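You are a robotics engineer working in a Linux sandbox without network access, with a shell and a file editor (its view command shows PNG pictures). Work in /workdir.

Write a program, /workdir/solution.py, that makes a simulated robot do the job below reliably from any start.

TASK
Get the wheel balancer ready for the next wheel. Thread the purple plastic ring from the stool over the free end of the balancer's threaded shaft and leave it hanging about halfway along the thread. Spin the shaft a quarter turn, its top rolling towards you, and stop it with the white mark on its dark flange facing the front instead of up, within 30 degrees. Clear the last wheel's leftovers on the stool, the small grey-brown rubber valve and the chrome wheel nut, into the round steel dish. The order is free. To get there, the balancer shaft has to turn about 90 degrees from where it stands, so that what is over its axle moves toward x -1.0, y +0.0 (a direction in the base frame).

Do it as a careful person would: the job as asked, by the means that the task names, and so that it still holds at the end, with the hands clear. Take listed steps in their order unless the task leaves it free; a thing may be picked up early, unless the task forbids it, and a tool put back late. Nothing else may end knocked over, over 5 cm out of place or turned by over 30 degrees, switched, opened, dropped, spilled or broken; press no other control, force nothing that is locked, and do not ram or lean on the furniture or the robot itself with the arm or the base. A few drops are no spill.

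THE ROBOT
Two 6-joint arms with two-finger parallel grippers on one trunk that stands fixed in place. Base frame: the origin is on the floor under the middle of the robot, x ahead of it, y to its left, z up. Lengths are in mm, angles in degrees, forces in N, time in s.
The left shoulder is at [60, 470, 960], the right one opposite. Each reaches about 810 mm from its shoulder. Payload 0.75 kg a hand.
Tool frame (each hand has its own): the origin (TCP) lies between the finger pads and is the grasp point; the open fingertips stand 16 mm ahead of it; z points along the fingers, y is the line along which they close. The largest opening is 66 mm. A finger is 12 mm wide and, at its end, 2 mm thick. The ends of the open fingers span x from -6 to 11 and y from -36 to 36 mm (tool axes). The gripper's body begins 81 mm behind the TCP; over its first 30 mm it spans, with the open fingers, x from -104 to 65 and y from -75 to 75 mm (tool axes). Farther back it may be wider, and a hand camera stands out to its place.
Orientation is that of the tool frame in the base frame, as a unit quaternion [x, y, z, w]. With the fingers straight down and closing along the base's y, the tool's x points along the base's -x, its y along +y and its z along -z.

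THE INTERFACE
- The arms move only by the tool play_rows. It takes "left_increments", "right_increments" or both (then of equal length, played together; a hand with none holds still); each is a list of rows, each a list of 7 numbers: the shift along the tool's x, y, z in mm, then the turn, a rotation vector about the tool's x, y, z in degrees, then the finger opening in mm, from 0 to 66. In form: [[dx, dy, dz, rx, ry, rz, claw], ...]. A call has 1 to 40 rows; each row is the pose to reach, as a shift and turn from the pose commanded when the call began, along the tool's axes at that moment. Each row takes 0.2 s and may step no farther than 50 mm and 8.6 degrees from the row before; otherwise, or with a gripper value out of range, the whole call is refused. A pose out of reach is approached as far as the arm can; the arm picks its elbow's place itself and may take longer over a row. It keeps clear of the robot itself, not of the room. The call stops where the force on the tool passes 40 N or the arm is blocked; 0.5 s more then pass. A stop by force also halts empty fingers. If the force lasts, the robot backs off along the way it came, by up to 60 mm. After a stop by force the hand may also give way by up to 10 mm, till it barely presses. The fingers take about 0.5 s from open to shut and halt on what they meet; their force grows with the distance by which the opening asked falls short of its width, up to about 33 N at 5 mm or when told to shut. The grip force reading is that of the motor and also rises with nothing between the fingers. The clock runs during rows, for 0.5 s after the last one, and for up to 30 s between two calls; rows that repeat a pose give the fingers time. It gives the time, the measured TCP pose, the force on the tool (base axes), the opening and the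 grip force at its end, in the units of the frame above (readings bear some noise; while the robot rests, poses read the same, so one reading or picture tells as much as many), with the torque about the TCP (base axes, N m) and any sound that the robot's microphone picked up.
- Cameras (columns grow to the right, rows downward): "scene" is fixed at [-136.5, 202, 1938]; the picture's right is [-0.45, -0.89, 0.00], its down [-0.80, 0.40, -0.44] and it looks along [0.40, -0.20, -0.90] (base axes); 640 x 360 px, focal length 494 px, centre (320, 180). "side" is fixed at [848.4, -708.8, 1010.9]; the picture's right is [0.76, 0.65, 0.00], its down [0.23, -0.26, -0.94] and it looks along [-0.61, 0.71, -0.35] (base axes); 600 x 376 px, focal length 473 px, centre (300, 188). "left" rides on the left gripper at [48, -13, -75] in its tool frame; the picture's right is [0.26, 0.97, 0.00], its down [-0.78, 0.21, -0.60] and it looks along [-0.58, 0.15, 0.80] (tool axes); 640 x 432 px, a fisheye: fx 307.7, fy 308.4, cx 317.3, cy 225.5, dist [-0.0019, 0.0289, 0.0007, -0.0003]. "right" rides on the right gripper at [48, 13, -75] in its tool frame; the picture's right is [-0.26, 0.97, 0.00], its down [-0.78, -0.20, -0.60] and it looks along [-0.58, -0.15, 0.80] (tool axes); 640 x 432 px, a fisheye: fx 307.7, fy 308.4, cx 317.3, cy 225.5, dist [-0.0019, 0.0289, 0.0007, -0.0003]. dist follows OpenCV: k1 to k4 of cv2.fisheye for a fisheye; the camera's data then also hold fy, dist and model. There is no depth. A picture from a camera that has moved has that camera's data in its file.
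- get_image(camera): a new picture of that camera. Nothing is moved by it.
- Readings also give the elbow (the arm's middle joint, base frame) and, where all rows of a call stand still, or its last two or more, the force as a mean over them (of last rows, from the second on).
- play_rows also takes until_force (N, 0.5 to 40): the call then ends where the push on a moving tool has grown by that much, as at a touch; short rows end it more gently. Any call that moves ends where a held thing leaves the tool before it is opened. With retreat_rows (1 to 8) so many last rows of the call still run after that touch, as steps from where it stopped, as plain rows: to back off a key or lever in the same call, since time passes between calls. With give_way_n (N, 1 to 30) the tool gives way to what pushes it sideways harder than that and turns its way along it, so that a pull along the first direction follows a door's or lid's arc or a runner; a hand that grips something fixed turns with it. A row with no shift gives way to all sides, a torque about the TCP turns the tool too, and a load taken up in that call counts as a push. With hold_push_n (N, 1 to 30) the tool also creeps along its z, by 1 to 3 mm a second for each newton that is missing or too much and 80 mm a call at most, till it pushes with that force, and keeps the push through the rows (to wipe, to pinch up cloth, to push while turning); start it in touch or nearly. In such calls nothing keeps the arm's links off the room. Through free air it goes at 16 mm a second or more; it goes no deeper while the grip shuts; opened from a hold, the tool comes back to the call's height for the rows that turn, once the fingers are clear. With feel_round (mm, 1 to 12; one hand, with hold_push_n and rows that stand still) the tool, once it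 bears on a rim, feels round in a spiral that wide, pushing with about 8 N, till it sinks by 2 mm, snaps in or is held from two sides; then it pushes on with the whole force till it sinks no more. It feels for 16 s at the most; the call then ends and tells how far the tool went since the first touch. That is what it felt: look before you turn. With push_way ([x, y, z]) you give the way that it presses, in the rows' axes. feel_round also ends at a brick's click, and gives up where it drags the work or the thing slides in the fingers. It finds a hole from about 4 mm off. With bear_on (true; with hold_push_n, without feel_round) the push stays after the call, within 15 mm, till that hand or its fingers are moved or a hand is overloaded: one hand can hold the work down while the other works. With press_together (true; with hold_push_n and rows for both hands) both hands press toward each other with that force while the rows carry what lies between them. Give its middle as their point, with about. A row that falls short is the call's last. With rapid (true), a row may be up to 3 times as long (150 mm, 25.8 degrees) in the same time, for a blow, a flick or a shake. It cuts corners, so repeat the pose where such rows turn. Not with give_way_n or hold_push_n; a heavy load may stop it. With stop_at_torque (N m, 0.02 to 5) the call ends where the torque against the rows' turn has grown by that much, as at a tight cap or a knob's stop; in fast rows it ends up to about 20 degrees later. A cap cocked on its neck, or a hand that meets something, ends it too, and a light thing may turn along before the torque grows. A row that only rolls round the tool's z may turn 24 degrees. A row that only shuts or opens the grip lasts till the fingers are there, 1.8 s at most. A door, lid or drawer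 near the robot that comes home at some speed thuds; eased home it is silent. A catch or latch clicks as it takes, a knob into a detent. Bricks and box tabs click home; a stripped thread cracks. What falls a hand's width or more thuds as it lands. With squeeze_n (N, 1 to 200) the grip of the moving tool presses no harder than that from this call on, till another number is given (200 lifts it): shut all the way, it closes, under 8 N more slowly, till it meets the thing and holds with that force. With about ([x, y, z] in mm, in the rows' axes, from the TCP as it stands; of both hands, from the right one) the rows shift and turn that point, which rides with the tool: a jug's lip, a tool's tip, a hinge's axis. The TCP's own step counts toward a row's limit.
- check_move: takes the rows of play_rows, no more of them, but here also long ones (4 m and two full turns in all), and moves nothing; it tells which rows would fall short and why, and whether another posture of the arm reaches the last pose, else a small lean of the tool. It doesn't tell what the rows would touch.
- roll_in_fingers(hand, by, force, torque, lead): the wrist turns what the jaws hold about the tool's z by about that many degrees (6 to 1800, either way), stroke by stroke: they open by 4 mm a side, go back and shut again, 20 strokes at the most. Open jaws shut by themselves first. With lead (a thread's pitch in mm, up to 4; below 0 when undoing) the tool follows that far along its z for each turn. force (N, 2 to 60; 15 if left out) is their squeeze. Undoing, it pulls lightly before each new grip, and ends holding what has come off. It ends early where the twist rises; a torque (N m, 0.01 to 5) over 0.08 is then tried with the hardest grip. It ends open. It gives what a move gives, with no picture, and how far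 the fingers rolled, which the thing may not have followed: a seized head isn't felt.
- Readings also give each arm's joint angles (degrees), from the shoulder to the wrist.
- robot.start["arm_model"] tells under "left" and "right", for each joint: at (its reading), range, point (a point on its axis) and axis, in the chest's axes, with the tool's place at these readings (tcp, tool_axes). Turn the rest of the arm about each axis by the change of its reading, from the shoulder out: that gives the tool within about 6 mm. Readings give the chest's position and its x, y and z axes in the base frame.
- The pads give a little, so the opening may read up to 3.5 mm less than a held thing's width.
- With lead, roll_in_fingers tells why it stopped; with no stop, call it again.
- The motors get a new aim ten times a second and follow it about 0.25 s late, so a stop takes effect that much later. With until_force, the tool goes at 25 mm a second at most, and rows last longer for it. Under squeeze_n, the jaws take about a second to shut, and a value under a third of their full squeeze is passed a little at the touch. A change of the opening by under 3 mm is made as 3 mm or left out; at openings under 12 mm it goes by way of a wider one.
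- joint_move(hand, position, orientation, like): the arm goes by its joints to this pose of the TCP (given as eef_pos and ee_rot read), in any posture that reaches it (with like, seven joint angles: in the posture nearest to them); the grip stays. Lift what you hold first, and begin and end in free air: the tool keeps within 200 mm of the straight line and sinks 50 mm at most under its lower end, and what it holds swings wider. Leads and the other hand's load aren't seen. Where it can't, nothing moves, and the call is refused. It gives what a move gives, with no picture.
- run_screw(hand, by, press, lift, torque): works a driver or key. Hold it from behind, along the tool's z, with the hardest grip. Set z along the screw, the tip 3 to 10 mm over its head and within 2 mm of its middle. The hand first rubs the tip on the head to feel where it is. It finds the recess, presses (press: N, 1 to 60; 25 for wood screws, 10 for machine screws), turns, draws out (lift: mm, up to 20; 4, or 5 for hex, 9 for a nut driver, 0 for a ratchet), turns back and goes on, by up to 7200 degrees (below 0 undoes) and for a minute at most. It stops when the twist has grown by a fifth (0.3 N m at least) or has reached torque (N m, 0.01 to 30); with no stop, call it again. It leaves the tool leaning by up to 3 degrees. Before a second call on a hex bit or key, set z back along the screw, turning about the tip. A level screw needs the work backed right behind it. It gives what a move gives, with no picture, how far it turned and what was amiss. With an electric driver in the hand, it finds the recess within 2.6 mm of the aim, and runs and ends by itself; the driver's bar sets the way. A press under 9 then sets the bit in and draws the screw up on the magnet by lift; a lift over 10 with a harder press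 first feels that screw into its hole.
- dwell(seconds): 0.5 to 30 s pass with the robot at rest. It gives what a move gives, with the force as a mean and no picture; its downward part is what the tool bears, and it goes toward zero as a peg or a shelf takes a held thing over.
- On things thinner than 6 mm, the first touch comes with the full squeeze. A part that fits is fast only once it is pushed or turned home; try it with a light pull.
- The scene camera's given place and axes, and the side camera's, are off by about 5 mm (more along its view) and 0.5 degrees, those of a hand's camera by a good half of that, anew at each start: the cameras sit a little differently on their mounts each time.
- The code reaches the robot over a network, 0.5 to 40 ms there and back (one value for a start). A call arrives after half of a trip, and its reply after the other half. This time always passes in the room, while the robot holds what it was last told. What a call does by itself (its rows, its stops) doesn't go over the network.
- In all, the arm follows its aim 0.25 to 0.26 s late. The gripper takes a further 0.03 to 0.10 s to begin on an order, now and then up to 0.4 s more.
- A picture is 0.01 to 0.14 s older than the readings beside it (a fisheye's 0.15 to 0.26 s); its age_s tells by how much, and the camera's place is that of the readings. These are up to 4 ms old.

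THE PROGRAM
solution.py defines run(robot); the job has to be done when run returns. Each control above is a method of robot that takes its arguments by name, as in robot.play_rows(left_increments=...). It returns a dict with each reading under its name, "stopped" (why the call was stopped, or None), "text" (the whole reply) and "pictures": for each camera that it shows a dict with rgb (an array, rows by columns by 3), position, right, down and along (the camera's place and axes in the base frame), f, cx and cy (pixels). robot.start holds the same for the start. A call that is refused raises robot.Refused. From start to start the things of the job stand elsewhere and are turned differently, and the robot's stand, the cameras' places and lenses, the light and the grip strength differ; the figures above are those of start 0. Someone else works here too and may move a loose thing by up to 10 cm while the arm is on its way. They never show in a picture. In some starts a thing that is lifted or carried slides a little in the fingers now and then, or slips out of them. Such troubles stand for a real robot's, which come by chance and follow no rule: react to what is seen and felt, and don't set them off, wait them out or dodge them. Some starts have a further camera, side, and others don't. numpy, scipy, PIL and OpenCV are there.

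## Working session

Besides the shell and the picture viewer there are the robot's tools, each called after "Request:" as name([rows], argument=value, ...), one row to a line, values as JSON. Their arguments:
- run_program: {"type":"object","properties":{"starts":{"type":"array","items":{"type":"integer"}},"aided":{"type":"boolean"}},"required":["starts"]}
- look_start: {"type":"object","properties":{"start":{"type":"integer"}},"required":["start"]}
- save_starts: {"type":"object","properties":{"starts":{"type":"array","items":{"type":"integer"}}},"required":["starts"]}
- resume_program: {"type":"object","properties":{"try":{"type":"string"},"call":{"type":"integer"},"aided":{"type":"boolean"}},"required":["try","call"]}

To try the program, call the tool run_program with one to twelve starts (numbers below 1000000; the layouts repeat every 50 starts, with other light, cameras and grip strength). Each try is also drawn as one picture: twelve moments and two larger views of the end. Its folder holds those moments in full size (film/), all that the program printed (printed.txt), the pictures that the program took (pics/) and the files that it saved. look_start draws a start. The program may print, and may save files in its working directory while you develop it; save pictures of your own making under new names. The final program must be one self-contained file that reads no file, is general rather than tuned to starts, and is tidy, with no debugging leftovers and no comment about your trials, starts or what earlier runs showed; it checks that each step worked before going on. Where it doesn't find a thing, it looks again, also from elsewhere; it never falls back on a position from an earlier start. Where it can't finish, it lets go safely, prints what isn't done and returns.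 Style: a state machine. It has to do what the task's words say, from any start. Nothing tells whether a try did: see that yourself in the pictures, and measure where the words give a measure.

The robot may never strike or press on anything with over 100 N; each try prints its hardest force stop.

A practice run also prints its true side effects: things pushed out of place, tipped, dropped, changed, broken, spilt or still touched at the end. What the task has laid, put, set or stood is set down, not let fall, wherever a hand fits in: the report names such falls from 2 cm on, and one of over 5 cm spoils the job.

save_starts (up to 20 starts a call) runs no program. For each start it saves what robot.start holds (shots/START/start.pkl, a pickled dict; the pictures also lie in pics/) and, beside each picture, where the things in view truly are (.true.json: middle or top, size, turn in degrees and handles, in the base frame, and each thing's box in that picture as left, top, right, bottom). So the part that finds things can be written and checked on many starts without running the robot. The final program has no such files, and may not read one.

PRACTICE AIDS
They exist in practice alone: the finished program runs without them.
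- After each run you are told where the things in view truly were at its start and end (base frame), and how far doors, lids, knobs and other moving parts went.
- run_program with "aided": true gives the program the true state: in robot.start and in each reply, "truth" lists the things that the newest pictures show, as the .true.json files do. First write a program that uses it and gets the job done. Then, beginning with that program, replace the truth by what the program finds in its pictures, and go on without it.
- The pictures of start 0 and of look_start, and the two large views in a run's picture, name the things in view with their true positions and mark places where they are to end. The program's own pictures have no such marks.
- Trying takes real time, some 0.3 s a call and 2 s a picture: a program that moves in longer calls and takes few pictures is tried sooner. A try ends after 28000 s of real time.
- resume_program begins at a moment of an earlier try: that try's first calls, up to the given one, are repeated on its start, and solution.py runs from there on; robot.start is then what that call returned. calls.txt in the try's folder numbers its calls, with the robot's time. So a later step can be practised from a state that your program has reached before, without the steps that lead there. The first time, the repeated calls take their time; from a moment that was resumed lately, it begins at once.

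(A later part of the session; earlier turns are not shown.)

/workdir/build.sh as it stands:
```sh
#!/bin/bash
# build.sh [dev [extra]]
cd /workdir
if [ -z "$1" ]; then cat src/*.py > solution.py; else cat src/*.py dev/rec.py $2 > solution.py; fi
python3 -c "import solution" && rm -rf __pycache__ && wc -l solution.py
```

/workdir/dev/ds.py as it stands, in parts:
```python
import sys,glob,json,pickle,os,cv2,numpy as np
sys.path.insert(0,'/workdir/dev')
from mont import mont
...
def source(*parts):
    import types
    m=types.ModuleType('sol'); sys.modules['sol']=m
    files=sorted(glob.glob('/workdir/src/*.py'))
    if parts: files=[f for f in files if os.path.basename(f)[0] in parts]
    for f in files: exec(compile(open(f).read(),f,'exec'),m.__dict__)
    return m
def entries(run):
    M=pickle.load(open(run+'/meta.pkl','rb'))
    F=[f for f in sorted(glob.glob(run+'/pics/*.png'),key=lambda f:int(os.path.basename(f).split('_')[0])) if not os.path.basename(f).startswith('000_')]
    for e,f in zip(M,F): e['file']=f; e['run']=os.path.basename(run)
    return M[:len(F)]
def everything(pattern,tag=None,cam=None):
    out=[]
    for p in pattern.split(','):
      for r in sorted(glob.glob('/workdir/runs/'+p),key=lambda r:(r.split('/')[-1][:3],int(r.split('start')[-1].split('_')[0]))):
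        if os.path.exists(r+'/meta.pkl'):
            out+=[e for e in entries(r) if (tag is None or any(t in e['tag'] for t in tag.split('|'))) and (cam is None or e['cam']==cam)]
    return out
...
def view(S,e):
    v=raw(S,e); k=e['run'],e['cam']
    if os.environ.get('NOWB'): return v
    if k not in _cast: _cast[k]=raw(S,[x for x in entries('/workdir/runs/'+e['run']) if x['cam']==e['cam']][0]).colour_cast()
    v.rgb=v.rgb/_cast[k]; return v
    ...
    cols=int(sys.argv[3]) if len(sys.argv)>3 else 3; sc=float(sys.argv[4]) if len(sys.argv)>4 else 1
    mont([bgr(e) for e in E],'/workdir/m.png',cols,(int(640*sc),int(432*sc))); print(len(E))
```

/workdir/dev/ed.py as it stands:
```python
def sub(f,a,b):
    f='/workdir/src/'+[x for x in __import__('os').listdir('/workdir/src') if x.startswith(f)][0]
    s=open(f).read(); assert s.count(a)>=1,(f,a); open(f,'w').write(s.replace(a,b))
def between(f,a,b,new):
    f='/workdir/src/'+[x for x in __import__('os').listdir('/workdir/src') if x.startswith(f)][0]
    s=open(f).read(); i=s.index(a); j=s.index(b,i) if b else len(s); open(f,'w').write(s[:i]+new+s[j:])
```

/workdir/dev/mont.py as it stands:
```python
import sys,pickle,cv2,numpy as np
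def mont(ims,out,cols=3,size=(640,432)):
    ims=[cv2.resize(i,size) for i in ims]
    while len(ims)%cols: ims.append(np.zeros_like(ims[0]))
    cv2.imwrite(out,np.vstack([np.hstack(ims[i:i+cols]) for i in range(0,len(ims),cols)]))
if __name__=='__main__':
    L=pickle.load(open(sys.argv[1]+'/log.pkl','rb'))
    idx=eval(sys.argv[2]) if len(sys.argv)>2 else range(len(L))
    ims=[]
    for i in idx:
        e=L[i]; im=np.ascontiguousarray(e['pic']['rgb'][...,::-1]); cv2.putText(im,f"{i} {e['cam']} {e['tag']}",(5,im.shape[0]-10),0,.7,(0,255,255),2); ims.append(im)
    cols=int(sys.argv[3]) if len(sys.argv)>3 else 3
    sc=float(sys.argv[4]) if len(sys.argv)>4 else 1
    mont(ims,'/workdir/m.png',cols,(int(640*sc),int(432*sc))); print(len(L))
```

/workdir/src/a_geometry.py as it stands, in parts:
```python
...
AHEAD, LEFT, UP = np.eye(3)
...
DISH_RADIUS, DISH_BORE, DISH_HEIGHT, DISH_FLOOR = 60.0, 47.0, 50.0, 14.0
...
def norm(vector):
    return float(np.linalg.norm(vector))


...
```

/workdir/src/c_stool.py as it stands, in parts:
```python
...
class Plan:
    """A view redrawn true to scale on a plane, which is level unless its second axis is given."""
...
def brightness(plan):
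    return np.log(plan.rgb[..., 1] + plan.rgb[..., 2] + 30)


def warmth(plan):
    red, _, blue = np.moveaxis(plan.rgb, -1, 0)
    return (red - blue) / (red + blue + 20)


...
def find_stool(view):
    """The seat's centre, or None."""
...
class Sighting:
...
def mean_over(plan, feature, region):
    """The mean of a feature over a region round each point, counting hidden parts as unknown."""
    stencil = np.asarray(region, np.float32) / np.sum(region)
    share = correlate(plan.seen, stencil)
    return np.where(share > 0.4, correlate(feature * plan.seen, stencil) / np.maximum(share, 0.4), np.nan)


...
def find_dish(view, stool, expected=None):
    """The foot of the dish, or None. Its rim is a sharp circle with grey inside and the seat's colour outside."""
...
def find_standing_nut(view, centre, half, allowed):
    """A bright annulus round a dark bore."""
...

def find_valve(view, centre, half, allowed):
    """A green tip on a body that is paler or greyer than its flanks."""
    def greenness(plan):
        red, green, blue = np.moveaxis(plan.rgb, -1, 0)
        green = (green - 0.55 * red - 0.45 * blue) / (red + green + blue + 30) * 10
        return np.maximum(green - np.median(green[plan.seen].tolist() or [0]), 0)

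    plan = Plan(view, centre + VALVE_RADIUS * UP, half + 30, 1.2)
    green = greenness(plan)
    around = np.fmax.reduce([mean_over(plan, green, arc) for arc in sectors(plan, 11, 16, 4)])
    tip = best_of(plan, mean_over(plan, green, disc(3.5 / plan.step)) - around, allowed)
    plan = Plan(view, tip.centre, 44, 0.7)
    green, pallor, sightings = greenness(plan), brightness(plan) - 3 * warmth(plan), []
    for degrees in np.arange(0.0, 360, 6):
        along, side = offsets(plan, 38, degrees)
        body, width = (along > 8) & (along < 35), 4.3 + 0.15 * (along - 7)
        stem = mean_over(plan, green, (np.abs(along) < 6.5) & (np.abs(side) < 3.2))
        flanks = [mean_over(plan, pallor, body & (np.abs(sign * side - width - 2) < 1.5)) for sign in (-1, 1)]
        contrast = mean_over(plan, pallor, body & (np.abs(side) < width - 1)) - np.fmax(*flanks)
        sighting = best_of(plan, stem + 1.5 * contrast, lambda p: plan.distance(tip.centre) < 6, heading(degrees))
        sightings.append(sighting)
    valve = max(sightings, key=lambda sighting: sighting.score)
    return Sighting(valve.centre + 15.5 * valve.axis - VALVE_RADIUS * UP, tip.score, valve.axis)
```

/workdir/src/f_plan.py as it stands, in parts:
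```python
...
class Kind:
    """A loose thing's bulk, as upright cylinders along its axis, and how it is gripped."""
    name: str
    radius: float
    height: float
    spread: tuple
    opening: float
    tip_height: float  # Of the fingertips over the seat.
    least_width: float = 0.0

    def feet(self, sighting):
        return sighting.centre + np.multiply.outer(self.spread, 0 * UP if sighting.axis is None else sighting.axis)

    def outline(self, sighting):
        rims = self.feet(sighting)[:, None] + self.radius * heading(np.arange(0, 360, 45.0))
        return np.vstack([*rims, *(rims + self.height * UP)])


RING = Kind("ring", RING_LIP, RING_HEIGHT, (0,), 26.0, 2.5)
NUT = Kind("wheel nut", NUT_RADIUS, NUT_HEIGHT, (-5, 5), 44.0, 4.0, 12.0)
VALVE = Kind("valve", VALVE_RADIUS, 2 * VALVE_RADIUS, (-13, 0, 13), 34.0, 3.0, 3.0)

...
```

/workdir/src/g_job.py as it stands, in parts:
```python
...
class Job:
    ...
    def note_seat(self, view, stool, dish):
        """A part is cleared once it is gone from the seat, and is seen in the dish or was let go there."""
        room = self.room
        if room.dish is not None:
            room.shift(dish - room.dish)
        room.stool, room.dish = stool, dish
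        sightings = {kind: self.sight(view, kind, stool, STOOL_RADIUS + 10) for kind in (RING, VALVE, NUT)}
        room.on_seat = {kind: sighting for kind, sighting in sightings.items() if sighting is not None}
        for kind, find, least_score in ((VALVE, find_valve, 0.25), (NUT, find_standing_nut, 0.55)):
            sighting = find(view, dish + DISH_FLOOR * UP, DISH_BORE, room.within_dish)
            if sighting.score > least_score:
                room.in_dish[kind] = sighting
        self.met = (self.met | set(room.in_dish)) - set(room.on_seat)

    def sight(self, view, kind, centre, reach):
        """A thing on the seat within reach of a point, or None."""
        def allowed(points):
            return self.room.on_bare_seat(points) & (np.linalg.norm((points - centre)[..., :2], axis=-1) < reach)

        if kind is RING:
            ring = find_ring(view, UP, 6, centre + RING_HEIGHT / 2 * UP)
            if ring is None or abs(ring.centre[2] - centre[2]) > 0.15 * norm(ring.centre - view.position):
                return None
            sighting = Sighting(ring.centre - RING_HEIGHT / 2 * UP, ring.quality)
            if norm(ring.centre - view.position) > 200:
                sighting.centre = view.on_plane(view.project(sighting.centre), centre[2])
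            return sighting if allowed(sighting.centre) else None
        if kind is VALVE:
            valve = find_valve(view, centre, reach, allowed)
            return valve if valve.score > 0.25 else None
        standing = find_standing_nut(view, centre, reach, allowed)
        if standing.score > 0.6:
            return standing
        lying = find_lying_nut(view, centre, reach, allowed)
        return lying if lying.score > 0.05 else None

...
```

```bash
cd /workdir && python3 - <<'EOF'
import sys; sys.path.insert(0,'dev')
from ed import *
sub('c','''def find_valve(view, centre, half, allowed):
    """A green tip on a body that is paler or greyer than its flanks."""''','''def find_valve(view, centre, half, allowed, on_steel=False):
    """A green tip on a body that is paler or greyer than the seat, and darker or browner than steel."""''')
sub('c','''    green, pallor, sightings = greenness(plan), brightness(plan) - 3 * warmth(plan), []
''','''    green, sightings = greenness(plan), []
    likeness = (brightness(plan) - 3 * warmth(plan)) * (-1 if on_steel else 1)
''')
sub('c','''mean_over(plan, pallor, body & (np.abs(sign * side - width - 2) < 1.5)) for sign in (-1, 1)]''','''mean_over(plan, likeness, body & (np.abs(k * side - width - 2) < 1.5)) for k in (-1, 1)]''')
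sub('c','mean_over(plan, pallor, body','mean_over(plan, likeness, body')
between('g','        for kind, find, least_score in','        self.met = (self.met |','''        floor = dish + DISH_FLOOR * UP
        valve = find_valve(view, floor, DISH_BORE, room.within_dish, on_steel=True)
        nut = find_standing_nut(view, floor, DISH_BORE, room.within_dish)
        room.in_dish.update((kind, seen) for kind, seen in ((VALVE, valve), (NUT, nut)) if seen.score > kind.least_score)
''')
sub('f','''    least_width: float = 0.0
''','''    least_width: float = 0.0
    least_score: float = 0.0  # Of a sighting.
''')
sub('f','44.0, 4.0, 12.0)','44.0, 4.0, 12.0, 0.6)')
sub('f','34.0, 3.0, 3.0)','34.0, 3.0, 3.0, 0.25)')
sub('g','valve if valve.score > 0.25 else None','valve if valve.score > VALVE.least_score else None')
sub('g','if standing.score > 0.6:','if standing.score > NUT.least_score:')
EOF
cat > dev/t_indish2.py <<'EOF'
import sys; sys.path.insert(0,'/workdir/dev')
from ds import *
from multiprocessing import Pool
cv2.setNumThreads(1)
S=source()
E=[]
for pat in sys.argv[1].split(','):
  for r in sorted(glob.glob('/workdir/runs/'+pat)):
    st=False
    for e in entries(r):
        if e['tag'].startswith('set_down valve'): st=True
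        if e['tag'].startswith('survey') and st: E.append(e); break
def one(e):
    v=view(S,e); v.position+=v.tool_axes@e['mount']
    stool=S.find_stool(v)
    dish=None if stool is None else S.find_dish(v,stool)
    if dish is None: return None
    c=dish+14*S.UP; ok=lambda p:np.linalg.norm((p-c)[...,:2],axis=-1)<44
    p=S.Plan(v,c+9*S.UP,63,0.8); im=np.clip(p.rgb[...,::-1],0,255).astype(np.uint8).copy()
    for flag,col in ((False,(0,0,255)),(True,(0,255,0))):
        a=S.find_valve(v,c,45,ok,flag)
        q=[tuple(int(79+x/.8) for x in (a.centre+k*a.axis-c)[1::-1]) for k in (-22,22)]
        cv2.line(im,*q,col,1)
    cv2.putText(im,f"{e['run'][9:]} v{a.score:.2f}",(2,12),0,.45,(0,255,255),1)
    return im
with Pool(2) as p: R=[r for r in p.map(one,E) if r is not None]
mont(R,'/workdir/m.png',8,(159,159))
EOF
python3 dev/t_indish2.py '025_*,020_*,024_*,019_*'
```

```text
(no output)
```

View /workdir/m.png

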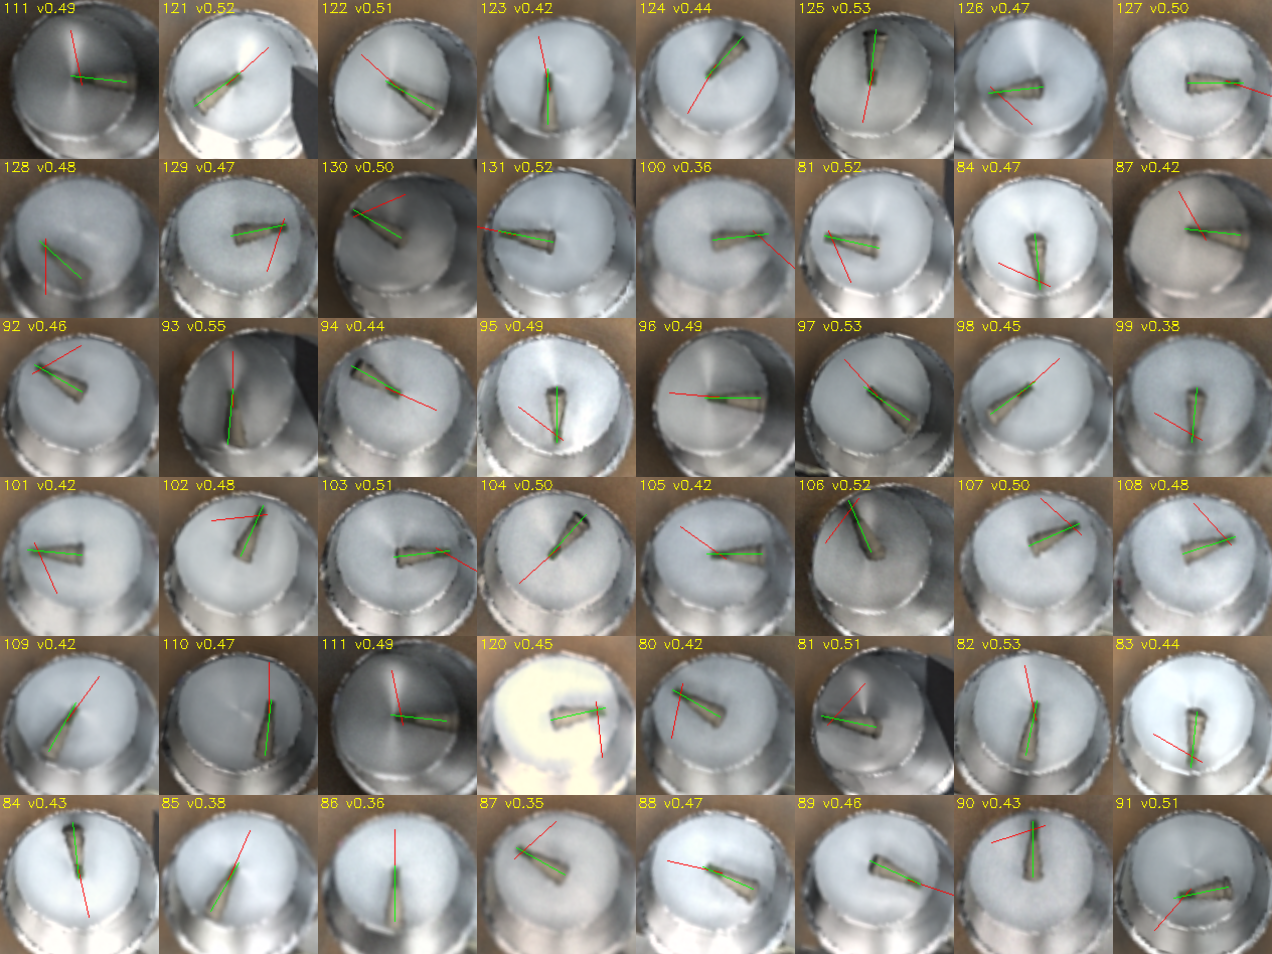

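```bash
cd /workdir && for s in 126 128 131; do echo "=== $s"; grep -n -B7 -A1 "STOP" runs/025_start$s/log.txt | cut -c1-170; done; grep -n "LOOK right\|grip" runs/025_start131/log.txt | tail -60 | cut -c1-100
```

```text
=== 126
172-119 LOOK right pick wheel nut 40.0 {}
173-      find_standing_nut Sighting(centre=([ 299.9, -302.8,  635. ]), score=1.1032462120056152, axis=None)  0.1s
174-      plan_grasp [ 301.8 -302.3  655. ] y [-14.8  55.1   0. ] z [  0.   0. -57.] 0.1s
175-120   r at [ 304.  -302.2  655.4] err [2.2 0.1 0.4] F [-4. -4.  8.] w 43.7 j [ 35.  40. 129.  -1.  10.  21.]
176-121   r grip 0 -> 19.6 31.8 F [-8. -5.  9.]
177-122   r at [ 303.  -301.2  666.5] err [ 1.2  1.1 -0.5] F [  5.   3. -13.] w 19.6 j [ 35.  38. 130.  -1.  12.  21.]
178-      plan_lift [ 350.8 -250.4  721. ]  0.0s
179:123 STOP 200.5 stopped in row 6 (right hand): the held thing left the tool; the commanded pose is now the measured one
180-124   l at [297.  299.1 848. ] err [ 0.8 -1.3 -1. ] F [10. -8. -8.] w 65.8 j [ 50.  -4. 148. -57.  26.  99.]
=== 128
171-119 LOOK right pick wheel nut 40.0 {}
172-      find_standing_nut Sighting(centre=([ 541.8, -211.1,  635. ]), score=1.2216768264770508, axis=None)  0.1s
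173-      plan_grasp [ 542.6 -210.7  656. ] y [-28.5  49.4   0. ] z [  6.    3.5 -56.6] 0.1s
174-120   r at [ 543.2 -210.4  656.7] err [0.6 0.3 0.7] F [-17.  -9.   8.] w 43.4 j [28. 62. 68.  0. 43. -2.]
175-121   r grip 0 -> 20.5 32.8 F [-20.  -9.   9.]
176-122   r at [ 542.1 -211.5  667. ] err [-0.5 -0.8 -1. ] F [ 18.  10. -12.] w 20.5 j [28. 60. 69.  0. 43. -2.]
177-      plan_lift [ 522. -177.  722.]  0.0s
178:123 STOP 196.9 stopped in row 6 (right hand): the held thing left the tool; the commanded pose is now the measured one
179-124   l at [393.3 352.9 842.4] err [ 0.2  0.2 -2.8] F [13. -3. -8.] w 65.8 j [ 26.   4. 140. -54.  14.  75.]
=== 131
225-151 LOOK right pick wheel nut 40.0 {}
226-      find_standing_nut Sighting(centre=([ 402.8, -182.7,  635. ]), score=0.9796061515808105, axis=None)  0.1s
227-      plan_grasp [ 404.2 -181.3  655. ] y [-40.3  40.3   0. ] z [  0.   0. -57.] 0.1s
228-152   r at [ 403.8 -181.9  653.3] err [-0.4 -0.6 -1.7] F [-8. -7.  8.] w 43.9 j [40. 52. 92.  0. 36. -5.]
229-153   r grip 0 -> 19.7 33.3 F [-8. -7.  8.]
230-154   r at [ 401.7 -182.   665.2] err [-2.5 -0.7 -1.8] F [ 10.   8. -13.] w 19.7 j [40. 50. 93.  0. 37. -5.]
231-      plan_lift [ 430.4 -187.4  721. ]  0.0s
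232:155 STOP 244.8 stopped in row 7 (right hand): the held thing left the tool; the commanded pose is now the measured one
233-156   r grip 20.0 -> 19.9 0.0 F [ 6.  6. -1.]
--
283-      find_standing_nut Sighting(centre=([ 375.1, -195. ,  635. ]), score=0.14031219482421875, axis=None)  0.1s
284-      find_lying_nut Sighting(centre=([ 389.2, -182.1,  635. ]), score=0.10635741055011749, axis=([1. , 0.3, 0. ]))  0.2s
285-      plan_grasp [ 391.1 -181.5  655. ] y [-17.6  54.2   0. ] z [  0.   0. -57.] 0.0s
286-185   r at [ 391.8 -181.6  654.5] err [ 0.7 -0.1 -0.5] F [-6. -7.  8.] w 43.7 j [41. 51. 95.  0. 34. 23.]
287-186   r grip 0 -> 20.6 32.9 F [-9. -7.  7.]
288-187   r at [ 391.9 -179.5  667. ] err [0.8 2.  0. ] F [  9.   8. -13.] w 20.6 j [41. 49. 95.  0. 35. 23.]
289-      plan_lift [ 424.5 -186.4  721. ]  0.0s
290:188 STOP 296.8 stopped in row 6 (right hand): the held thing left the tool; the commanded pose is now the measured one
291-189   r grip 20.0 -> 19.9 0.1 F [-3. -3.  1.]
81:61   r grip 66.0 -> 66.0 0.1 F [ 14.   7. -10.]
82:64 LOOK right line_up ring  {}
87:66 LOOK right line_up ring  {}
90:68 LOOK right line_up ring  {}
93:70 LOOK right line_up ring  {}
96:72 LOOK right line_up ring  {}
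101:76   l grip 36 -> 35.8 0.1 F [-3.  5.  5.]
103:78   l grip 66.0 -> 65.8 0.0 F [  8. -10.  -9.]
110:84   r grip 66.0 -> 66.0 0.0 F [ 11.   7. -12.]
111:87 LOOK right survey_stool valve  {}
120:88   r grip 34.0 -> 34.1 0.0 F [ 2.  2. -7.]
122:91 LOOK right pick valve 80.0 {}
129:93 LOOK right pick valve 80.0 {}
135:95 LOOK right pick valve 29.0 {}
139:97   r grip 0 -> 11.5 32.8 F [-8. -5.  6.]
145:101 LOOK right set_down valve  {}
149:103 LOOK right set_down valve  {}
154:106   r grip 23.5 -> 23.5 0.0 F [-13.  -8.   8.]
158:110   r grip 66.0 -> 65.3 0.0 F [-1. -0. -9.]
159:113 LOOK right survey_stool valve  {}
168:114   r grip 44.0 -> 44.4 0.1 F [14. 10.  1.]
170:117 LOOK right pick wheel nut 80.0 {}
175:119 LOOK right pick wheel nut 80.0 {}
180:121 LOOK right pick wheel nut 40.0 {}
184:123   r grip 0 -> 18.0 32.6 F [-11.  -6.   7.]
190:127 LOOK right set_down wheel nut  {}
194:129 LOOK right set_down wheel nut  {}
205:138   r grip 38.0 -> 37.9 0.1 F [-8. -7.  7.]
208:142   r grip 66.0 -> 66.0 0.1 F [15.  5.  1.]
209:145 LOOK right survey_stool wheel nut  {}
218:146   r grip 44.0 -> 43.9 0.1 F [-8. -3.  2.]
220:149 LOOK right pick wheel nut 80.0 {}
225:151 LOOK right pick wheel nut 40.0 {}
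229:153   r grip 0 -> 19.7 33.3 F [-8. -7.  8.]
233:156   r grip 20.0 -> 19.9 0.0 F [ 6.  6. -1.]
236:160   r grip 66.0 -> 65.5 0.0 F [13.  4. -2.]
237:163 LOOK right survey_stool wheel nut  {}
247:164   r grip 34.0 -> 33.6 0.0 F [-12. -13.  -1.]
249:167 LOOK right pick valve 80.0 {}
254:169 LOOK right pick valve 80.0 {}
259:171 LOOK right pick valve 80.0 {}
263:175   r grip 66.0 -> 65.5 0.1 F [15.  5.  0.]
264:178 LOOK right survey_stool valve  {}
274:179   r grip 44.0 -> 43.7 0.1 F [-16.  -9.   0.]
276:182 LOOK right pick wheel nut 80.0 {}
282:184 LOOK right pick wheel nut 40.0 {}
287:186   r grip 0 -> 20.6 32.9 F [-9. -7.  7.]
291:189   r grip 20.0 -> 19.9 0.1 F [-3. -3.  1.]
294:193   r grip 66.0 -> 66.0 0.1 F [14.  4. -0.]
295:196 LOOK right survey_stool wheel nut  {}
305:197   r grip 44.0 -> 43.9 0.1 F [-13. -10.  -5.]
307:200 LOOK right pick wheel nut 80.0 {}
313:202 LOOK right pick wheel nut 80.0 {}
319:204 LOOK right pick wheel nut 40.0 {}
324:206   r grip 0 -> 20.6 32.9 F [-1. -0.  5.]
330:210 LOOK right set_down wheel nut  {}
334:212 LOOK right set_down wheel nut  {}
339:215   r grip 32.6 -> 32.6 0.0 F [-10.  -7.   8.]
343:219   r grip 66.0 -> 65.5 0.2 F [16. 14. -6.]
344:222 LOOK right survey_stool wheel nut  {}
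```

```bash
cd /workdir && ./build.sh dev && awk 'length>120' src/*.py
```

```text
1708 solution.py
        room.in_dish.update((kind, seen) for kind, seen in ((VALVE, valve), (NUT, nut)) if seen.score > kind.least_score)
```

Request:
run_program(starts=[132,133,134,135,136,137,138,139,140,141,142,143])

```text
start 132: the program ran to its end; ended at 226 s after 139 calls; force stops 0; side effects: none; picture: runs/027_start132/film.png
truly, at the start (base frame, mm): purple hub ring middle [319.0, -216.0, 640.0], turned -132.0 degrees; balancer shaft thread top [420.0, 140.0, 718.0], turned 0.0 degrees; balancer shaft middle [420.0, 284.0, 700.0], turned to 0.0 degrees (shut 0.0, open 360.0); perished snap-in valve middle [344.0, -304.0, 644.0], turned -108.0 degrees; top dish top [454.0, -286.0, 649.0], turned -174.0 degrees; chrome wheel nut middle [345.0, -355.0, 650.0], turned -64.0 degrees; steel parts dish middle [454.0, -286.0, 660.0], turned -174.0 degrees; workshop stool middle [400.0, -250.0, 318.0], turned -90.0 degrees
truly, at the end (base frame, mm): purple hub ring middle [423.0, 140.0, 686.0], turned 180.0 degrees; balancer shaft thread top [420.0, 140.0, 718.0], turned 0.0 degrees; balancer shaft middle [420.0, 284.0, 700.0], turned to 90.2 degrees (shut 0.0, open 360.0); perished snap-in valve middle [471.0, -288.0, 658.0], turned -96.0 degrees; top dish top [454.0, -286.0, 649.0], turned -174.0 degrees; chrome wheel nut middle [430.0, -289.0, 664.0], turned -85.0 degrees; steel parts dish middle [454.0, -286.0, 660.0], turned -174.0 degrees; balancer hood middle [716.0, 251.0, 844.0], turned to 72.0 degrees (shut 0.0, open 72.0); workshop stool middle [400.0, -250.0, 318.0], turned -90.0 degrees
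truly, parts that move: balancer shaft turns from 0 (shut) to 360 (open) degrees: 0 at the start, 0 to 90.2 on the way, 90.2 at the end; balancer hood turns from 0 (shut) to 72 (open) degrees: 72 at the start, 72 to 72 on the way, 72 at the end; distance gauge arm slides from 0 (shut) to 190 (open) mm: -0 at the start, -0 to -0 on the way, -0 at the end

start 133: the program ran to its end; ended at 222 s after 141 calls; force stops 0; side effects: none; picture: runs/027_start133/film.png
truly, at the start (base frame, mm): purple hub ring middle [260.0, -171.0, 640.0], turned -74.0 degrees; balancer shaft thread top [370.0, 140.0, 718.0], turned 0.0 degrees; balancer shaft middle [370.0, 284.0, 700.0], turned to 0.0 degrees (shut 0.0, open 360.0); perished snap-in valve middle [329.0, -336.0, 644.0], turned 80.0 degrees; top dish top [415.0, -215.0, 649.0], turned -101.0 degrees; chrome wheel nut middle [392.0, -345.0, 650.0], turned -77.0 degrees; steel parts dish middle [415.0, -215.0, 660.0], turned -101.0 degrees; workshop stool middle [350.0, -250.0, 318.0], turned -90.0 degrees; balancer hood middle [666.0, 251.0, 844.0], turned to 72.0 degrees (shut 0.0, open 72.0)
truly, at the end (base frame, mm): purple hub ring middle [369.0, 140.0, 687.0], turned 179.0 degrees; balancer shaft thread top [370.0, 140.0, 718.0], turned 0.0 degrees; balancer shaft middle [370.0, 284.0, 700.0], turned to 93.9 degrees (shut 0.0, open 360.0); perished snap-in valve middle [429.0, -216.0, 658.0], turned 80.0 degrees; top dish top [415.0, -215.0, 649.0], turned -101.0 degrees; chrome wheel nut middle [395.0, -224.0, 664.0], turned -56.0 degrees; steel parts dish middle [415.0, -215.0, 660.0], turned -101.0 degrees; balancer hood middle [666.0, 251.0, 844.0], turned to 72.0 degrees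 (shut 0.0, open 72.0); distance gauge arm middle [408.0, 592.0, 802.0], slid to -0.0 (shut 0.0, open 190.0); workshop stool middle [350.0, -250.0, 318.0], turned -90.0 degrees
truly, parts that move: balancer shaft turns from 0 (shut) to 360 (open) degrees: 0 at the start, 0 to 93.9 on the way, 93.9 at the end; balancer hood turns from 0 (shut) to 72 (open) degrees: 72 at the start, 72 to 72 on the way, 72 at the end; distance gauge arm slides from 0 (shut) to 190 (open) mm: -0 at the start, -0 to -0 on the way, -0 at the end

start 134: the program ran to its end; ended at 224 s after 138 calls; force stops 0; side effects: none; picture: runs/027_start134/film.png
truly, at the start (base frame, mm): purple hub ring middle [335.0, -297.0, 640.0], turned 83.0 degrees; balancer shaft thread top [420.0, 190.0, 718.0], turned 0.0 degrees; balancer shaft middle [420.0, 334.0, 700.0], turned to 0.0 degrees (shut 0.0, open 360.0); perished snap-in valve middle [307.0, -229.0, 644.0], turned 95.0 degrees; top dish top [458.0, -152.0, 649.0], turned 1.0 degrees; chrome wheel nut middle [436.0, -267.0, 650.0], turned 44.0 degrees; steel parts dish middle [458.0, -152.0, 660.0], turned 1.0 degrees; workshop stool middle [400.0, -200.0, 318.0], turned -90.0 degrees; balancer hood middle [716.0, 301.0, 844.0], turned to 72.0 degrees (shut 0.0, open 72.0)
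truly, at the end (base frame, mm): purple hub ring middle [424.0, 179.0, 686.0], turned 175.0 degrees; balancer shaft thread top [420.0, 190.0, 718.0], turned 0.0 degrees; balancer shaft middle [420.0, 334.0, 700.0], turned to 93.4 degrees (shut 0.0, open 360.0); perished snap-in valve middle [440.0, -151.0, 658.0], turned 93.0 degrees; top dish top [458.0, -152.0, 649.0], turned 1.0 degrees; chrome wheel nut middle [475.0, -139.0, 664.0], turned 30.0 degrees; steel parts dish middle [458.0, -152.0, 660.0], turned 1.0 degrees; balancer hood middle [716.0, 301.0, 844.0], turned to 72.0 degrees (shut 0.0, open 72.0)
truly, parts that move: balancer shaft turns from 0 (shut) to 360 (open) degrees: 0 at the start, 0 to 93.4 on the way, 93.4 at the end; balancer hood turns from 0 (shut) to 72 (open) degrees: 72 at the start, 72 to 72 on the way, 72 at the end; distance gauge arm slides from 0 (shut) to 190 (open) mm: -0 at the start, -0 to -0 on the way, -0 at the end

start 135: the program ran to its end; ended at 223 s after 139 calls; force stops 0; side effects: none; picture: runs/027_start135/film.png
truly, at the start (base frame, mm): purple hub ring middle [292.0, -207.0, 640.0], turned 25.0 degrees; balancer shaft thread top [420.0, 140.0, 718.0], turned 0.0 degrees; balancer shaft middle [420.0, 284.0, 700.0], turned to 0.0 degrees (shut 0.0, open 360.0); perished snap-in valve middle [331.0, -313.0, 644.0], turned -123.0 degrees; top dish top [464.0, -206.0, 649.0], turned 20.0 degrees; chrome wheel nut middle [394.0, -313.0, 650.0], turned -18.0 degrees; steel parts dish middle [464.0, -206.0, 660.0], turned 20.0 degrees; balancer hood middle [716.0, 251.0, 844.0], turned to 72.0 degrees (shut 0.0, open 72.0)
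truly, at the end (base frame, mm): purple hub ring middle [421.0, 142.0, 686.0], turned 2.0 degrees; balancer shaft thread top [420.0, 140.0, 718.0], turned 0.0 degrees; balancer shaft middle [420.0, 284.0, 700.0], turned to 91.2 degrees (shut 0.0, open 360.0); perished snap-in valve middle [479.0, -218.0, 658.0], turned -123.0 degrees; top dish top [464.0, -206.0, 649.0], turned 20.0 degrees; chrome wheel nut middle [479.0, -189.0, 664.0], turned 39.0 degrees; steel parts dish middle [464.0, -206.0, 660.0], turned 20.0 degrees; balancer hood middle [716.0, 251.0, 844.0], turned to 72.0 degrees (shut 0.0, open 72.0); workshop stool middle [400.0, -250.0, 318.0], turned -90.0 degrees; distance gauge arm middle [457.0, 592.0, 802.0], slid to -0.0 (shut 0.0, open 190.0)
truly, parts that move: balancer shaft turns from 0 (shut) to 360 (open) degrees: 0 at the start, 0 to 91.2 on the way, 91.2 at the end; balancer hood turns from 0 (shut) to 72 (open) degrees: 72 at the start, 72 to 72 on the way, 72 at the end; distance gauge arm slides from 0 (shut) to 190 (open) mm: -0 at the start, -0 to -0 on the way, -0 at the end

start 136: the program ran to its end; ended at 229 s after 141 calls; force stops 0; side effects: none; picture: runs/027_start136/film.png
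truly, at the start (base frame, mm): purple hub ring middle [303.0, -175.0, 640.0], turned 174.0 degrees; balancer shaft thread top [370.0, 140.0, 718.0], turned 0.0 degrees; balancer shaft middle [370.0, 284.0, 700.0], turned to 0.0 degrees (shut 0.0, open 360.0); perished snap-in valve middle [310.0, -238.0, 644.0], turned -74.0 degrees; top dish top [430.0, -199.0, 649.0], turned 78.0 degrees; chrome wheel nut middle [444.0, -333.0, 650.0], turned 174.0 degrees; steel parts dish middle [430.0, -199.0, 660.0], turned 78.0 degrees; balancer hood middle [666.0, 251.0, 844.0], turned to 72.0 degrees (shut 0.0, open 72.0); workshop stool middle [350.0, -250.0, 318.0], turned -90.0 degrees
truly, at the end (base frame, mm): purple hub ring middle [370.0, 131.0, 688.0], turned 0.0 degrees; balancer shaft thread top [370.0, 140.0, 718.0], turned 0.0 degrees; balancer shaft middle [370.0, 284.0, 700.0], turned to 89.5 degrees (shut 0.0, open 360.0); perished snap-in valve middle [446.0, -205.0, 658.0], turned -94.0 degrees; top dish top [430.0, -199.0, 649.0], turned 78.0 degrees; chrome wheel nut middle [434.0, -171.0, 664.0], turned -88.0 degrees; steel parts dish middle [430.0, -199.0, 660.0], turned 78.0 degrees; balancer hood middle [666.0, 251.0, 844.0], turned to 72.0 degrees (shut 0.0, open 72.0); distance gauge arm middle [408.0, 592.0, 802.0], slid to -0.0 (shut 0.0, open 190.0); workshop stool middle [350.0, -250.0, 318.0], turned -90.0 degrees
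truly, parts that move: balancer shaft turns from 0 (shut) to 360 (open) degrees: 0 at the start, 0 to 89.5 on the way, 89.5 at the end; balancer hood turns from 0 (shut) to 72 (open) degrees: 72 at the start, 72 to 72 on the way, 72 at the end; distance gauge arm slides from 0 (shut) to 190 (open) mm: -0 at the start, -0 to -0 on the way, -0 at the end

start 137: the program ran to its end; ended at 216 s after 138 calls; force stops 0; side effects: none; picture: runs/027_start137/film.png
truly, at the start (base frame, mm): purple hub ring middle [338.0, -240.0, 640.0], turned -175.0 degrees; balancer shaft thread top [420.0, 90.0, 718.0], turned 0.0 degrees; balancer shaft middle [420.0, 234.0, 700.0], turned to 0.0 degrees (shut 0.0, open 360.0); perished snap-in valve middle [463.0, -367.0, 644.0], turned -7.0 degrees; top dish top [474.0, -261.0, 649.0], turned 170.0 degrees; chrome wheel nut middle [398.0, -393.0, 650.0], turned -31.0 degrees; steel parts dish middle [474.0, -261.0, 660.0], turned 170.0 degrees; workshop stool middle [400.0, -300.0, 318.0], turned -90.0 degrees
truly, at the end (base frame, mm): purple hub ring middle [420.0, 85.0, 687.0], turned 179.0 degrees; balancer shaft thread top [420.0, 90.0, 718.0], turned 0.0 degrees; balancer shaft middle [420.0, 234.0, 700.0], turned to 90.2 degrees (shut 0.0, open 360.0); perished snap-in valve middle [473.0, -280.0, 658.0], turned -8.0 degrees; top dish top [474.0, -261.0, 649.0], turned 170.0 degrees; chrome wheel nut middle [488.0, -249.0, 664.0], turned -27.0 degrees; steel parts dish middle [474.0, -261.0, 660.0], turned 170.0 degrees; distance gauge arm middle [458.0, 542.0, 802.0], slid to -0.0 (shut 0.0, open 190.0); balancer hood middle [716.0, 201.0, 844.0], turned to 72.0 degrees (shut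 0.0, open 72.0); workshop stool middle [400.0, -300.0, 318.0], turned -90.0 degrees
truly, parts that move: balancer shaft turns from 0 (shut) to 360 (open) degrees: 0 at the start, 0 to 90.2 on the way, 90.2 at the end; balancer hood turns from 0 (shut) to 72 (open) degrees: 72 at the start, 72 to 72 on the way, 72 at the end; distance gauge arm slides from 0 (shut) to 190 (open) mm: -0 at the start, -0 to -0 on the way, -0 at the end

start 138: the program ran to its end; ended at 235 s after 149 calls; force stops 0; side effects: none; picture: runs/027_start138/film.png
truly, at the start (base frame, mm): purple hub ring middle [341.0, -229.0, 640.0], turned 148.0 degrees; balancer shaft thread top [420.0, 90.0, 718.0], turned 0.0 degrees; balancer shaft middle [420.0, 234.0, 700.0], turned to 0.0 degrees (shut 0.0, open 360.0); perished snap-in valve middle [365.0, -399.0, 644.0], turned -22.0 degrees; top dish top [496.0, -270.0, 649.0], turned -177.0 degrees; chrome wheel nut middle [434.0, -385.0, 650.0], turned 147.0 degrees; steel parts dish middle [496.0, -270.0, 660.0], turned -177.0 degrees
truly, at the end (base frame, mm): purple hub ring middle [421.0, 83.0, 686.0], turned 179.0 degrees; balancer shaft thread top [420.0, 90.0, 718.0], turned 0.0 degrees; balancer shaft middle [420.0, 234.0, 700.0], turned to 86.5 degrees (shut 0.0, open 360.0); perished snap-in valve middle [504.0, -255.0, 658.0], turned -22.0 degrees; top dish top [497.0, -268.0, 649.0], turned -180.0 degrees; chrome wheel nut middle [476.0, -269.0, 664.0], turned 122.0 degrees; steel parts dish middle [497.0, -268.0, 660.0], turned -180.0 degrees; balancer hood middle [716.0, 201.0, 844.0], turned to 72.0 degrees (shut 0.0, open 72.0); workshop stool middle [400.0, -300.0, 318.0],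 turned -90.0 degrees
truly, parts that move: balancer shaft turns from 0 (shut) to 360 (open) degrees: 0 at the start, 0 to 86.5 on the way, 86.5 at the end; balancer hood turns from 0 (shut) to 72 (open) degrees: 72 at the start, 72 to 72 on the way, 72 at the end; distance gauge arm slides from 0 (shut) to 190 (open) mm: -0 at the start, -0 to -0 on the way, -0 at the end

start 139: the program ran to its end; ended at 225 s after 139 calls; force stops 0; side effects: none; picture: runs/027_start139/film.png
truly, at the start (base frame, mm): purple hub ring middle [322.0, -144.0, 640.0], turned 157.0 degrees; balancer shaft thread top [420.0, 190.0, 718.0], turned 0.0 degrees; balancer shaft middle [420.0, 334.0, 700.0], turned to 0.0 degrees (shut 0.0, open 360.0); perished snap-in valve middle [455.0, -290.0, 644.0], turned 134.0 degrees; top dish top [487.0, -149.0, 649.0], turned 90.0 degrees; chrome wheel nut middle [314.0, -220.0, 650.0], turned 66.0 degrees; steel parts dish middle [487.0, -149.0, 660.0], turned 90.0 degrees; workshop stool middle [400.0, -200.0, 318.0], turned -90.0 degrees
truly, at the end (base frame, mm): purple hub ring middle [422.0, 190.0, 686.0], turned 180.0 degrees; balancer shaft thread top [420.0, 190.0, 718.0], turned 0.0 degrees; balancer shaft middle [420.0, 334.0, 700.0], turned to 91.3 degrees (shut 0.0, open 360.0); perished snap-in valve middle [492.0, -133.0, 658.0], turned 154.0 degrees; top dish top [487.0, -149.0, 649.0], turned 90.0 degrees; chrome wheel nut middle [465.0, -160.0, 664.0], turned 66.0 degrees; steel parts dish middle [487.0, -149.0, 660.0], turned 90.0 degrees; balancer hood middle [716.0, 301.0, 844.0], turned to 72.0 degrees (shut 0.0, open 72.0)
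truly, parts that move: balancer shaft turns from 0 (shut) to 360 (open) degrees: 0 at the start, 0 to 91.3 on the way, 91.3 at the end; balancer hood turns from 0 (shut) to 72 (open) degrees: 72 at the start, 72 to 72 on the way, 72 at the end; distance gauge arm slides from 0 (shut) to 190 (open) mm: -0 at the start, -0 to -0 on the way, -0 at the end; wheel balancer main switch turns from 0 (shut) to 90 (open) degrees: 90 at the start, 90 to 90 on the way, 90 at the end

start 140: the program ran to its end; ended at 227 s after 145 calls; force stops 0; side effects: none; picture: runs/027_start140/film.png
truly, at the start (base frame, mm): purple hub ring middle [267.0, -240.0, 640.0], turned 152.0 degrees; balancer shaft thread top [370.0, 140.0, 718.0], turned 0.0 degrees; balancer shaft middle [370.0, 284.0, 700.0], turned to 0.0 degrees (shut 0.0, open 360.0); perished snap-in valve middle [297.0, -373.0, 644.0], turned -97.0 degrees; top dish top [414.0, -202.0, 649.0], turned 128.0 degrees; chrome wheel nut middle [459.0, -330.0, 650.0], turned -168.0 degrees; steel parts dish middle [414.0, -202.0, 660.0], turned 128.0 degrees; workshop stool middle [350.0, -250.0, 318.0], turned -90.0 degrees; balancer hood middle [666.0, 251.0, 844.0], turned to 72.0 degrees (shut 0.0, open 72.0)
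truly, at the end (base frame, mm): purple hub ring middle [374.0, 131.0, 686.0], turned 174.0 degrees; balancer shaft thread top [370.0, 140.0, 718.0], turned 0.0 degrees; balancer shaft middle [370.0, 284.0, 700.0], turned to 94.1 degrees (shut 0.0, open 360.0); perished snap-in valve middle [395.0, -200.0, 658.0], turned -96.0 degrees; top dish top [414.0, -202.0, 649.0], turned 128.0 degrees; chrome wheel nut middle [436.0, -206.0, 664.0], turned 170.0 degrees; steel parts dish middle [414.0, -202.0, 660.0], turned 128.0 degrees; balancer hood middle [666.0, 251.0, 844.0], turned to 72.0 degrees (shut 0.0, open 72.0)
truly, parts that move: balancer shaft turns from 0 (shut) to 360 (open) degrees: 0 at the start, 0 to 94.1 on the way, 94.1 at the end; balancer hood turns from 0 (shut) to 72 (open) degrees: 72 at the start, 72 to 72 on the way, 72 at the end; distance gauge arm slides from 0 (shut) to 190 (open) mm: -0 at the start, -0 to -0 on the way, -0 at the end

start 141: the program ran to its end; ended at 222 s after 138 calls; force stops 0; side effects: none; picture: runs/027_start141/film.png
truly, at the start (base frame, mm): purple hub ring middle [419.0, -146.0, 640.0], turned -2.0 degrees; balancer shaft thread top [520.0, 240.0, 718.0], turned 0.0 degrees; balancer shaft middle [520.0, 384.0, 700.0], turned to 0.0 degrees (shut 0.0, open 360.0); perished snap-in valve middle [415.0, -247.0, 644.0], turned -49.0 degrees; top dish top [550.0, -130.0, 649.0], turned -90.0 degrees; chrome wheel nut middle [481.0, -265.0, 650.0], turned -142.0 degrees; steel parts dish middle [550.0, -130.0, 660.0], turned -90.0 degrees; workshop stool middle [500.0, -150.0, 318.0], turned -90.0 degrees
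truly, at the end (base frame, mm): purple hub ring middle [517.0, 239.0, 686.0], turned 1.0 degrees; balancer shaft thread top [520.0, 240.0, 718.0], turned 0.0 degrees; balancer shaft middle [520.0, 384.0, 700.0], turned to 93.2 degrees (shut 0.0, open 360.0); perished snap-in valve middle [568.0, -122.0, 658.0], turned 12.0 degrees; top dish top [550.0, -130.0, 649.0], turned -90.0 degrees; chrome wheel nut middle [539.0, -136.0, 664.0], turned -148.0 degrees; steel parts dish middle [550.0, -130.0, 660.0], turned -90.0 degrees
truly, parts that move: balancer shaft turns from 0 (shut) to 360 (open) degrees: 0 at the start, 0 to 93.2 on the way, 93.2 at the end; balancer hood turns from 0 (shut) to 72 (open) degrees: 72 at the start, 72 to 72 on the way, 72 at the end; distance gauge arm slides from 0 (shut) to 190 (open) mm: -0 at the start, -0 to -0 on the way, -0 at the end

start 142: the program ran to its end; ended at 218 s after 134 calls; force stops 0; side effects: none; picture: runs/027_start142/film.png
truly, at the start (base frame, mm): purple hub ring middle [358.0, -154.0, 640.0], turned 113.0 degrees; balancer shaft thread top [470.0, 190.0, 718.0], turned 0.0 degrees; balancer shaft middle [470.0, 334.0, 700.0], turned to 0.0 degrees (shut 0.0, open 360.0); perished snap-in valve middle [371.0, -312.0, 644.0], turned -9.0 degrees; top dish top [515.0, -163.0, 649.0], turned 169.0 degrees; chrome wheel nut middle [455.0, -320.0, 650.0], turned -179.0 degrees; steel parts dish middle [515.0, -163.0, 660.0], turned 169.0 degrees; balancer hood middle [766.0, 301.0, 844.0], turned to 72.0 degrees (shut 0.0, open 72.0)
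truly, at the end (base frame, mm): purple hub ring middle [471.0, 196.0, 687.0], turned -175.0 degrees; balancer shaft thread top [470.0, 190.0, 718.0], turned 0.0 degrees; balancer shaft middle [470.0, 334.0, 700.0], turned to 92.5 degrees (shut 0.0, open 360.0); perished snap-in valve middle [500.0, -177.0, 658.0], turned -29.0 degrees; top dish top [515.0, -163.0, 649.0], turned 169.0 degrees; chrome wheel nut middle [525.0, -153.0, 664.0], turned -178.0 degrees; steel parts dish middle [515.0, -163.0, 660.0], turned 169.0 degrees
truly, parts that move: balancer shaft turns from 0 (shut) to 360 (open) degrees: 0 at the start, 0 to 92.5 on the way, 92.5 at the end; balancer hood turns from 0 (shut) to 72 (open) degrees: 72 at the start, 72 to 72 on the way, 72 at the end; distance gauge arm slides from 0 (shut) to 190 (open) mm: -0 at the start, -0 to -0 on the way, -0 at the end

start 143: the program ran to its end; ended at 221 s after 136 calls; force stops 0; side effects: none; picture: runs/027_start143/film.png
truly, at the start (base frame, mm): purple hub ring middle [331.0, -181.0, 640.0], turned 42.0 degrees; balancer shaft thread top [420.0, 190.0, 718.0], turned 0.0 degrees; balancer shaft middle [420.0, 334.0, 700.0], turned to 0.0 degrees (shut 0.0, open 360.0); perished snap-in valve middle [321.0, -271.0, 644.0], turned -70.0 degrees; top dish top [450.0, -130.0, 649.0], turned -89.0 degrees; chrome wheel nut middle [465.0, -320.0, 650.0], turned 157.0 degrees; steel parts dish middle [450.0, -130.0, 660.0], turned -89.0 degrees; balancer hood middle [716.0, 301.0, 844.0], turned to 72.0 degrees (shut 0.0, open 72.0)
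truly, at the end (base frame, mm): purple hub ring middle [421.0, 194.0, 686.0], turned -1.0 degrees; balancer shaft thread top [420.0, 190.0, 718.0], turned 0.0 degrees; balancer shaft middle [420.0, 334.0, 700.0], turned to 90.8 degrees (shut 0.0, open 360.0); perished snap-in valve middle [464.0, -135.0, 658.0], turned -91.0 degrees; top dish top [450.0, -130.0, 649.0], turned -89.0 degrees; chrome wheel nut middle [449.0, -107.0, 664.0], turned -126.0 degrees; steel parts dish middle [450.0, -130.0, 660.0], turned -89.0 degrees; balancer hood middle [716.0, 301.0, 844.0], turned to 72.0 degrees (shut 0.0, open 72.0)
truly, parts that move: balancer shaft turns from 0 (shut) to 360 (open) degrees: 0 at the start, 0 to 90.8 on the way, 90.8 at the end; balancer hood turns from 0 (shut) to 72 (open) degrees: 72 at the start, 72 to 72 on the way, 72 at the end; distance gauge arm slides from 0 (shut) to 190 (open) mm: -0 at the start, -0 to -0 on the way, -0 at the end
```

```bash
cd /workdir && cat dev/t_plan.py | head -50; ls shots | wc -l; ls shots/0 shots/0/pics
```

```text
from ds import *
import geo,time
S=source(); globals().update({k:v for k,v in S.__dict__.items() if not k.startswith('_')})
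class R: pass
def J(a,p,A):
    j=a.postures(p,A); return '-' if not j else ','.join(str(int(v)) for v in j[0][3:])
for i in (eval(sys.argv[1]) if len(sys.argv)>1 else range(50)):
    r=R(); r.start=geo.start(i); L=Link(r); La=Arm(L,'left'); Ra=Arm(L,'right'); T=geo.truth(i)
    X,P=T['balancer shaft']['pivot'][:2]
    room=Room(Shaft(np.array([X,P-170,700.]),LEFT,1),np.array([X-20,P-560,635.]),at_height(T['steel parts dish']['centre'],635.))
    for k,n in((RING,'purple hub ring'),(VALVE,'perished snap-in valve'),(NUT,'chrome wheel nut')):
        room.on_seat[k]=Sighting(at_height(T[n]['centre'],635.),1,heading(np.float64(T[n]['yaw']+90)) if k is VALVE else None)
    o=f'{i} {X:.0f} {P:.0f}'
    for k in(RING,VALVE,NUT):
        try:
            p,A=plan_grasp(room,Ra,k); g=min(room.hand_gaps(np.array([p-b*A[:,2]]),A[None],k.opening,k)[0] for b in(0,35,80))
            o+=f' | {k.name[-4:]} lean{np.degrees(np.arccos(min(1,-A[2,2]))):.0f} g{g:.0f} {J(Ra,p,A)} {J(Ra,at_height(p-80*A[:,2],805.),A)=="-" and "NOSWING" or ""}'
            s=room.on_seat.pop(k); Ra.load=(k.outline(s)-p)@A
            if k is RING:
                g,t=plan_hand_over(room,La,Ra,Ring((s.centre+4.5*UP-p)@A,UP@A,1)); o+=f' give {J(Ra,*g)} take {J(La,*t)} h{g[0][2]:.0f}'
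                A=plan_threading(La,room.shaft.at(-125)); end=room.shaft.at(-125); o+=f' thr a{np.degrees(np.arccos(min(1,A[1,1]))):.0f} {J(La,end+[0,-40,100]-A@RING_IN_GRIP,A)}'
                o+=' obs '+' '.join(J(Ra,*Ra.viewpoint(end+e,end,-AHEAD,18)) for e in ([-50,-220,48],[-20,-240,60],[-70,-200,60]))
            else:
                L.readings=dict(L.readings,right_ee_rot=Rotation.from_matrix(A).as_quat(),right_eef_pos=p)
                op=25 if k is VALVE else 32
                p,A2=plan_set_down(room,Ra,room.dish_spots(),carrying_axes(Ra,room.dish,A),op)
                o+=f' dn tilt{np.degrees(np.arccos(min(1,A2[2]@A[2]))):.0f} g{room.hand_gaps(p[None],A2[None],op)[0]:.0f} {J(Ra,p,A2)}'
                room.in_dish[k]=Sighting(at_height(p+A2@Ra.load.mean(0),649.),1,unit(across(A2[:,0],UP)))
        except Setback as e: o+=f' !!{e}'
    miss=[n for n,a,pose in [*[(f'sv{k}',Ra,Ra.viewpoint(room.stool+s,room.stool,LEFT,22)) for k,s in enumerate(([-120,0,440],[-60,-110,360],[-130,70,360],[-20,0,340]))],
          *[(f'ga{d}',La,La.viewpoint(room.shaft.at(90)+260*round_shaft(d),room.shaft.at(110),LEFT,15)) for d in(45,25,65)],
          *[(f'fork{d}',La,(room.shaft.at(d),turn(90*UP)@DOWN)) for d in(0,110)],
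          *[(f'arc{d}',La,(room.shaft.at(135)+81*round_shaft(d),DOWN)) for d in(-48,48)],('pl',La,(PARKING['left'],DOWN)),('pr',Ra,(PARKING['right'],DOWN))] if not a.postures(*pose)]
    print(o,miss or '')
50
shots/0:
pics
start.pkl

shots/0/pics:
000_left.json
000_left.png
000_left.true.json
000_right.json
000_right.png
000_right.true.json
000_scene.json
000_scene.png
000_scene.true.json
000_side.json
000_side.png
000_side.true.json
```

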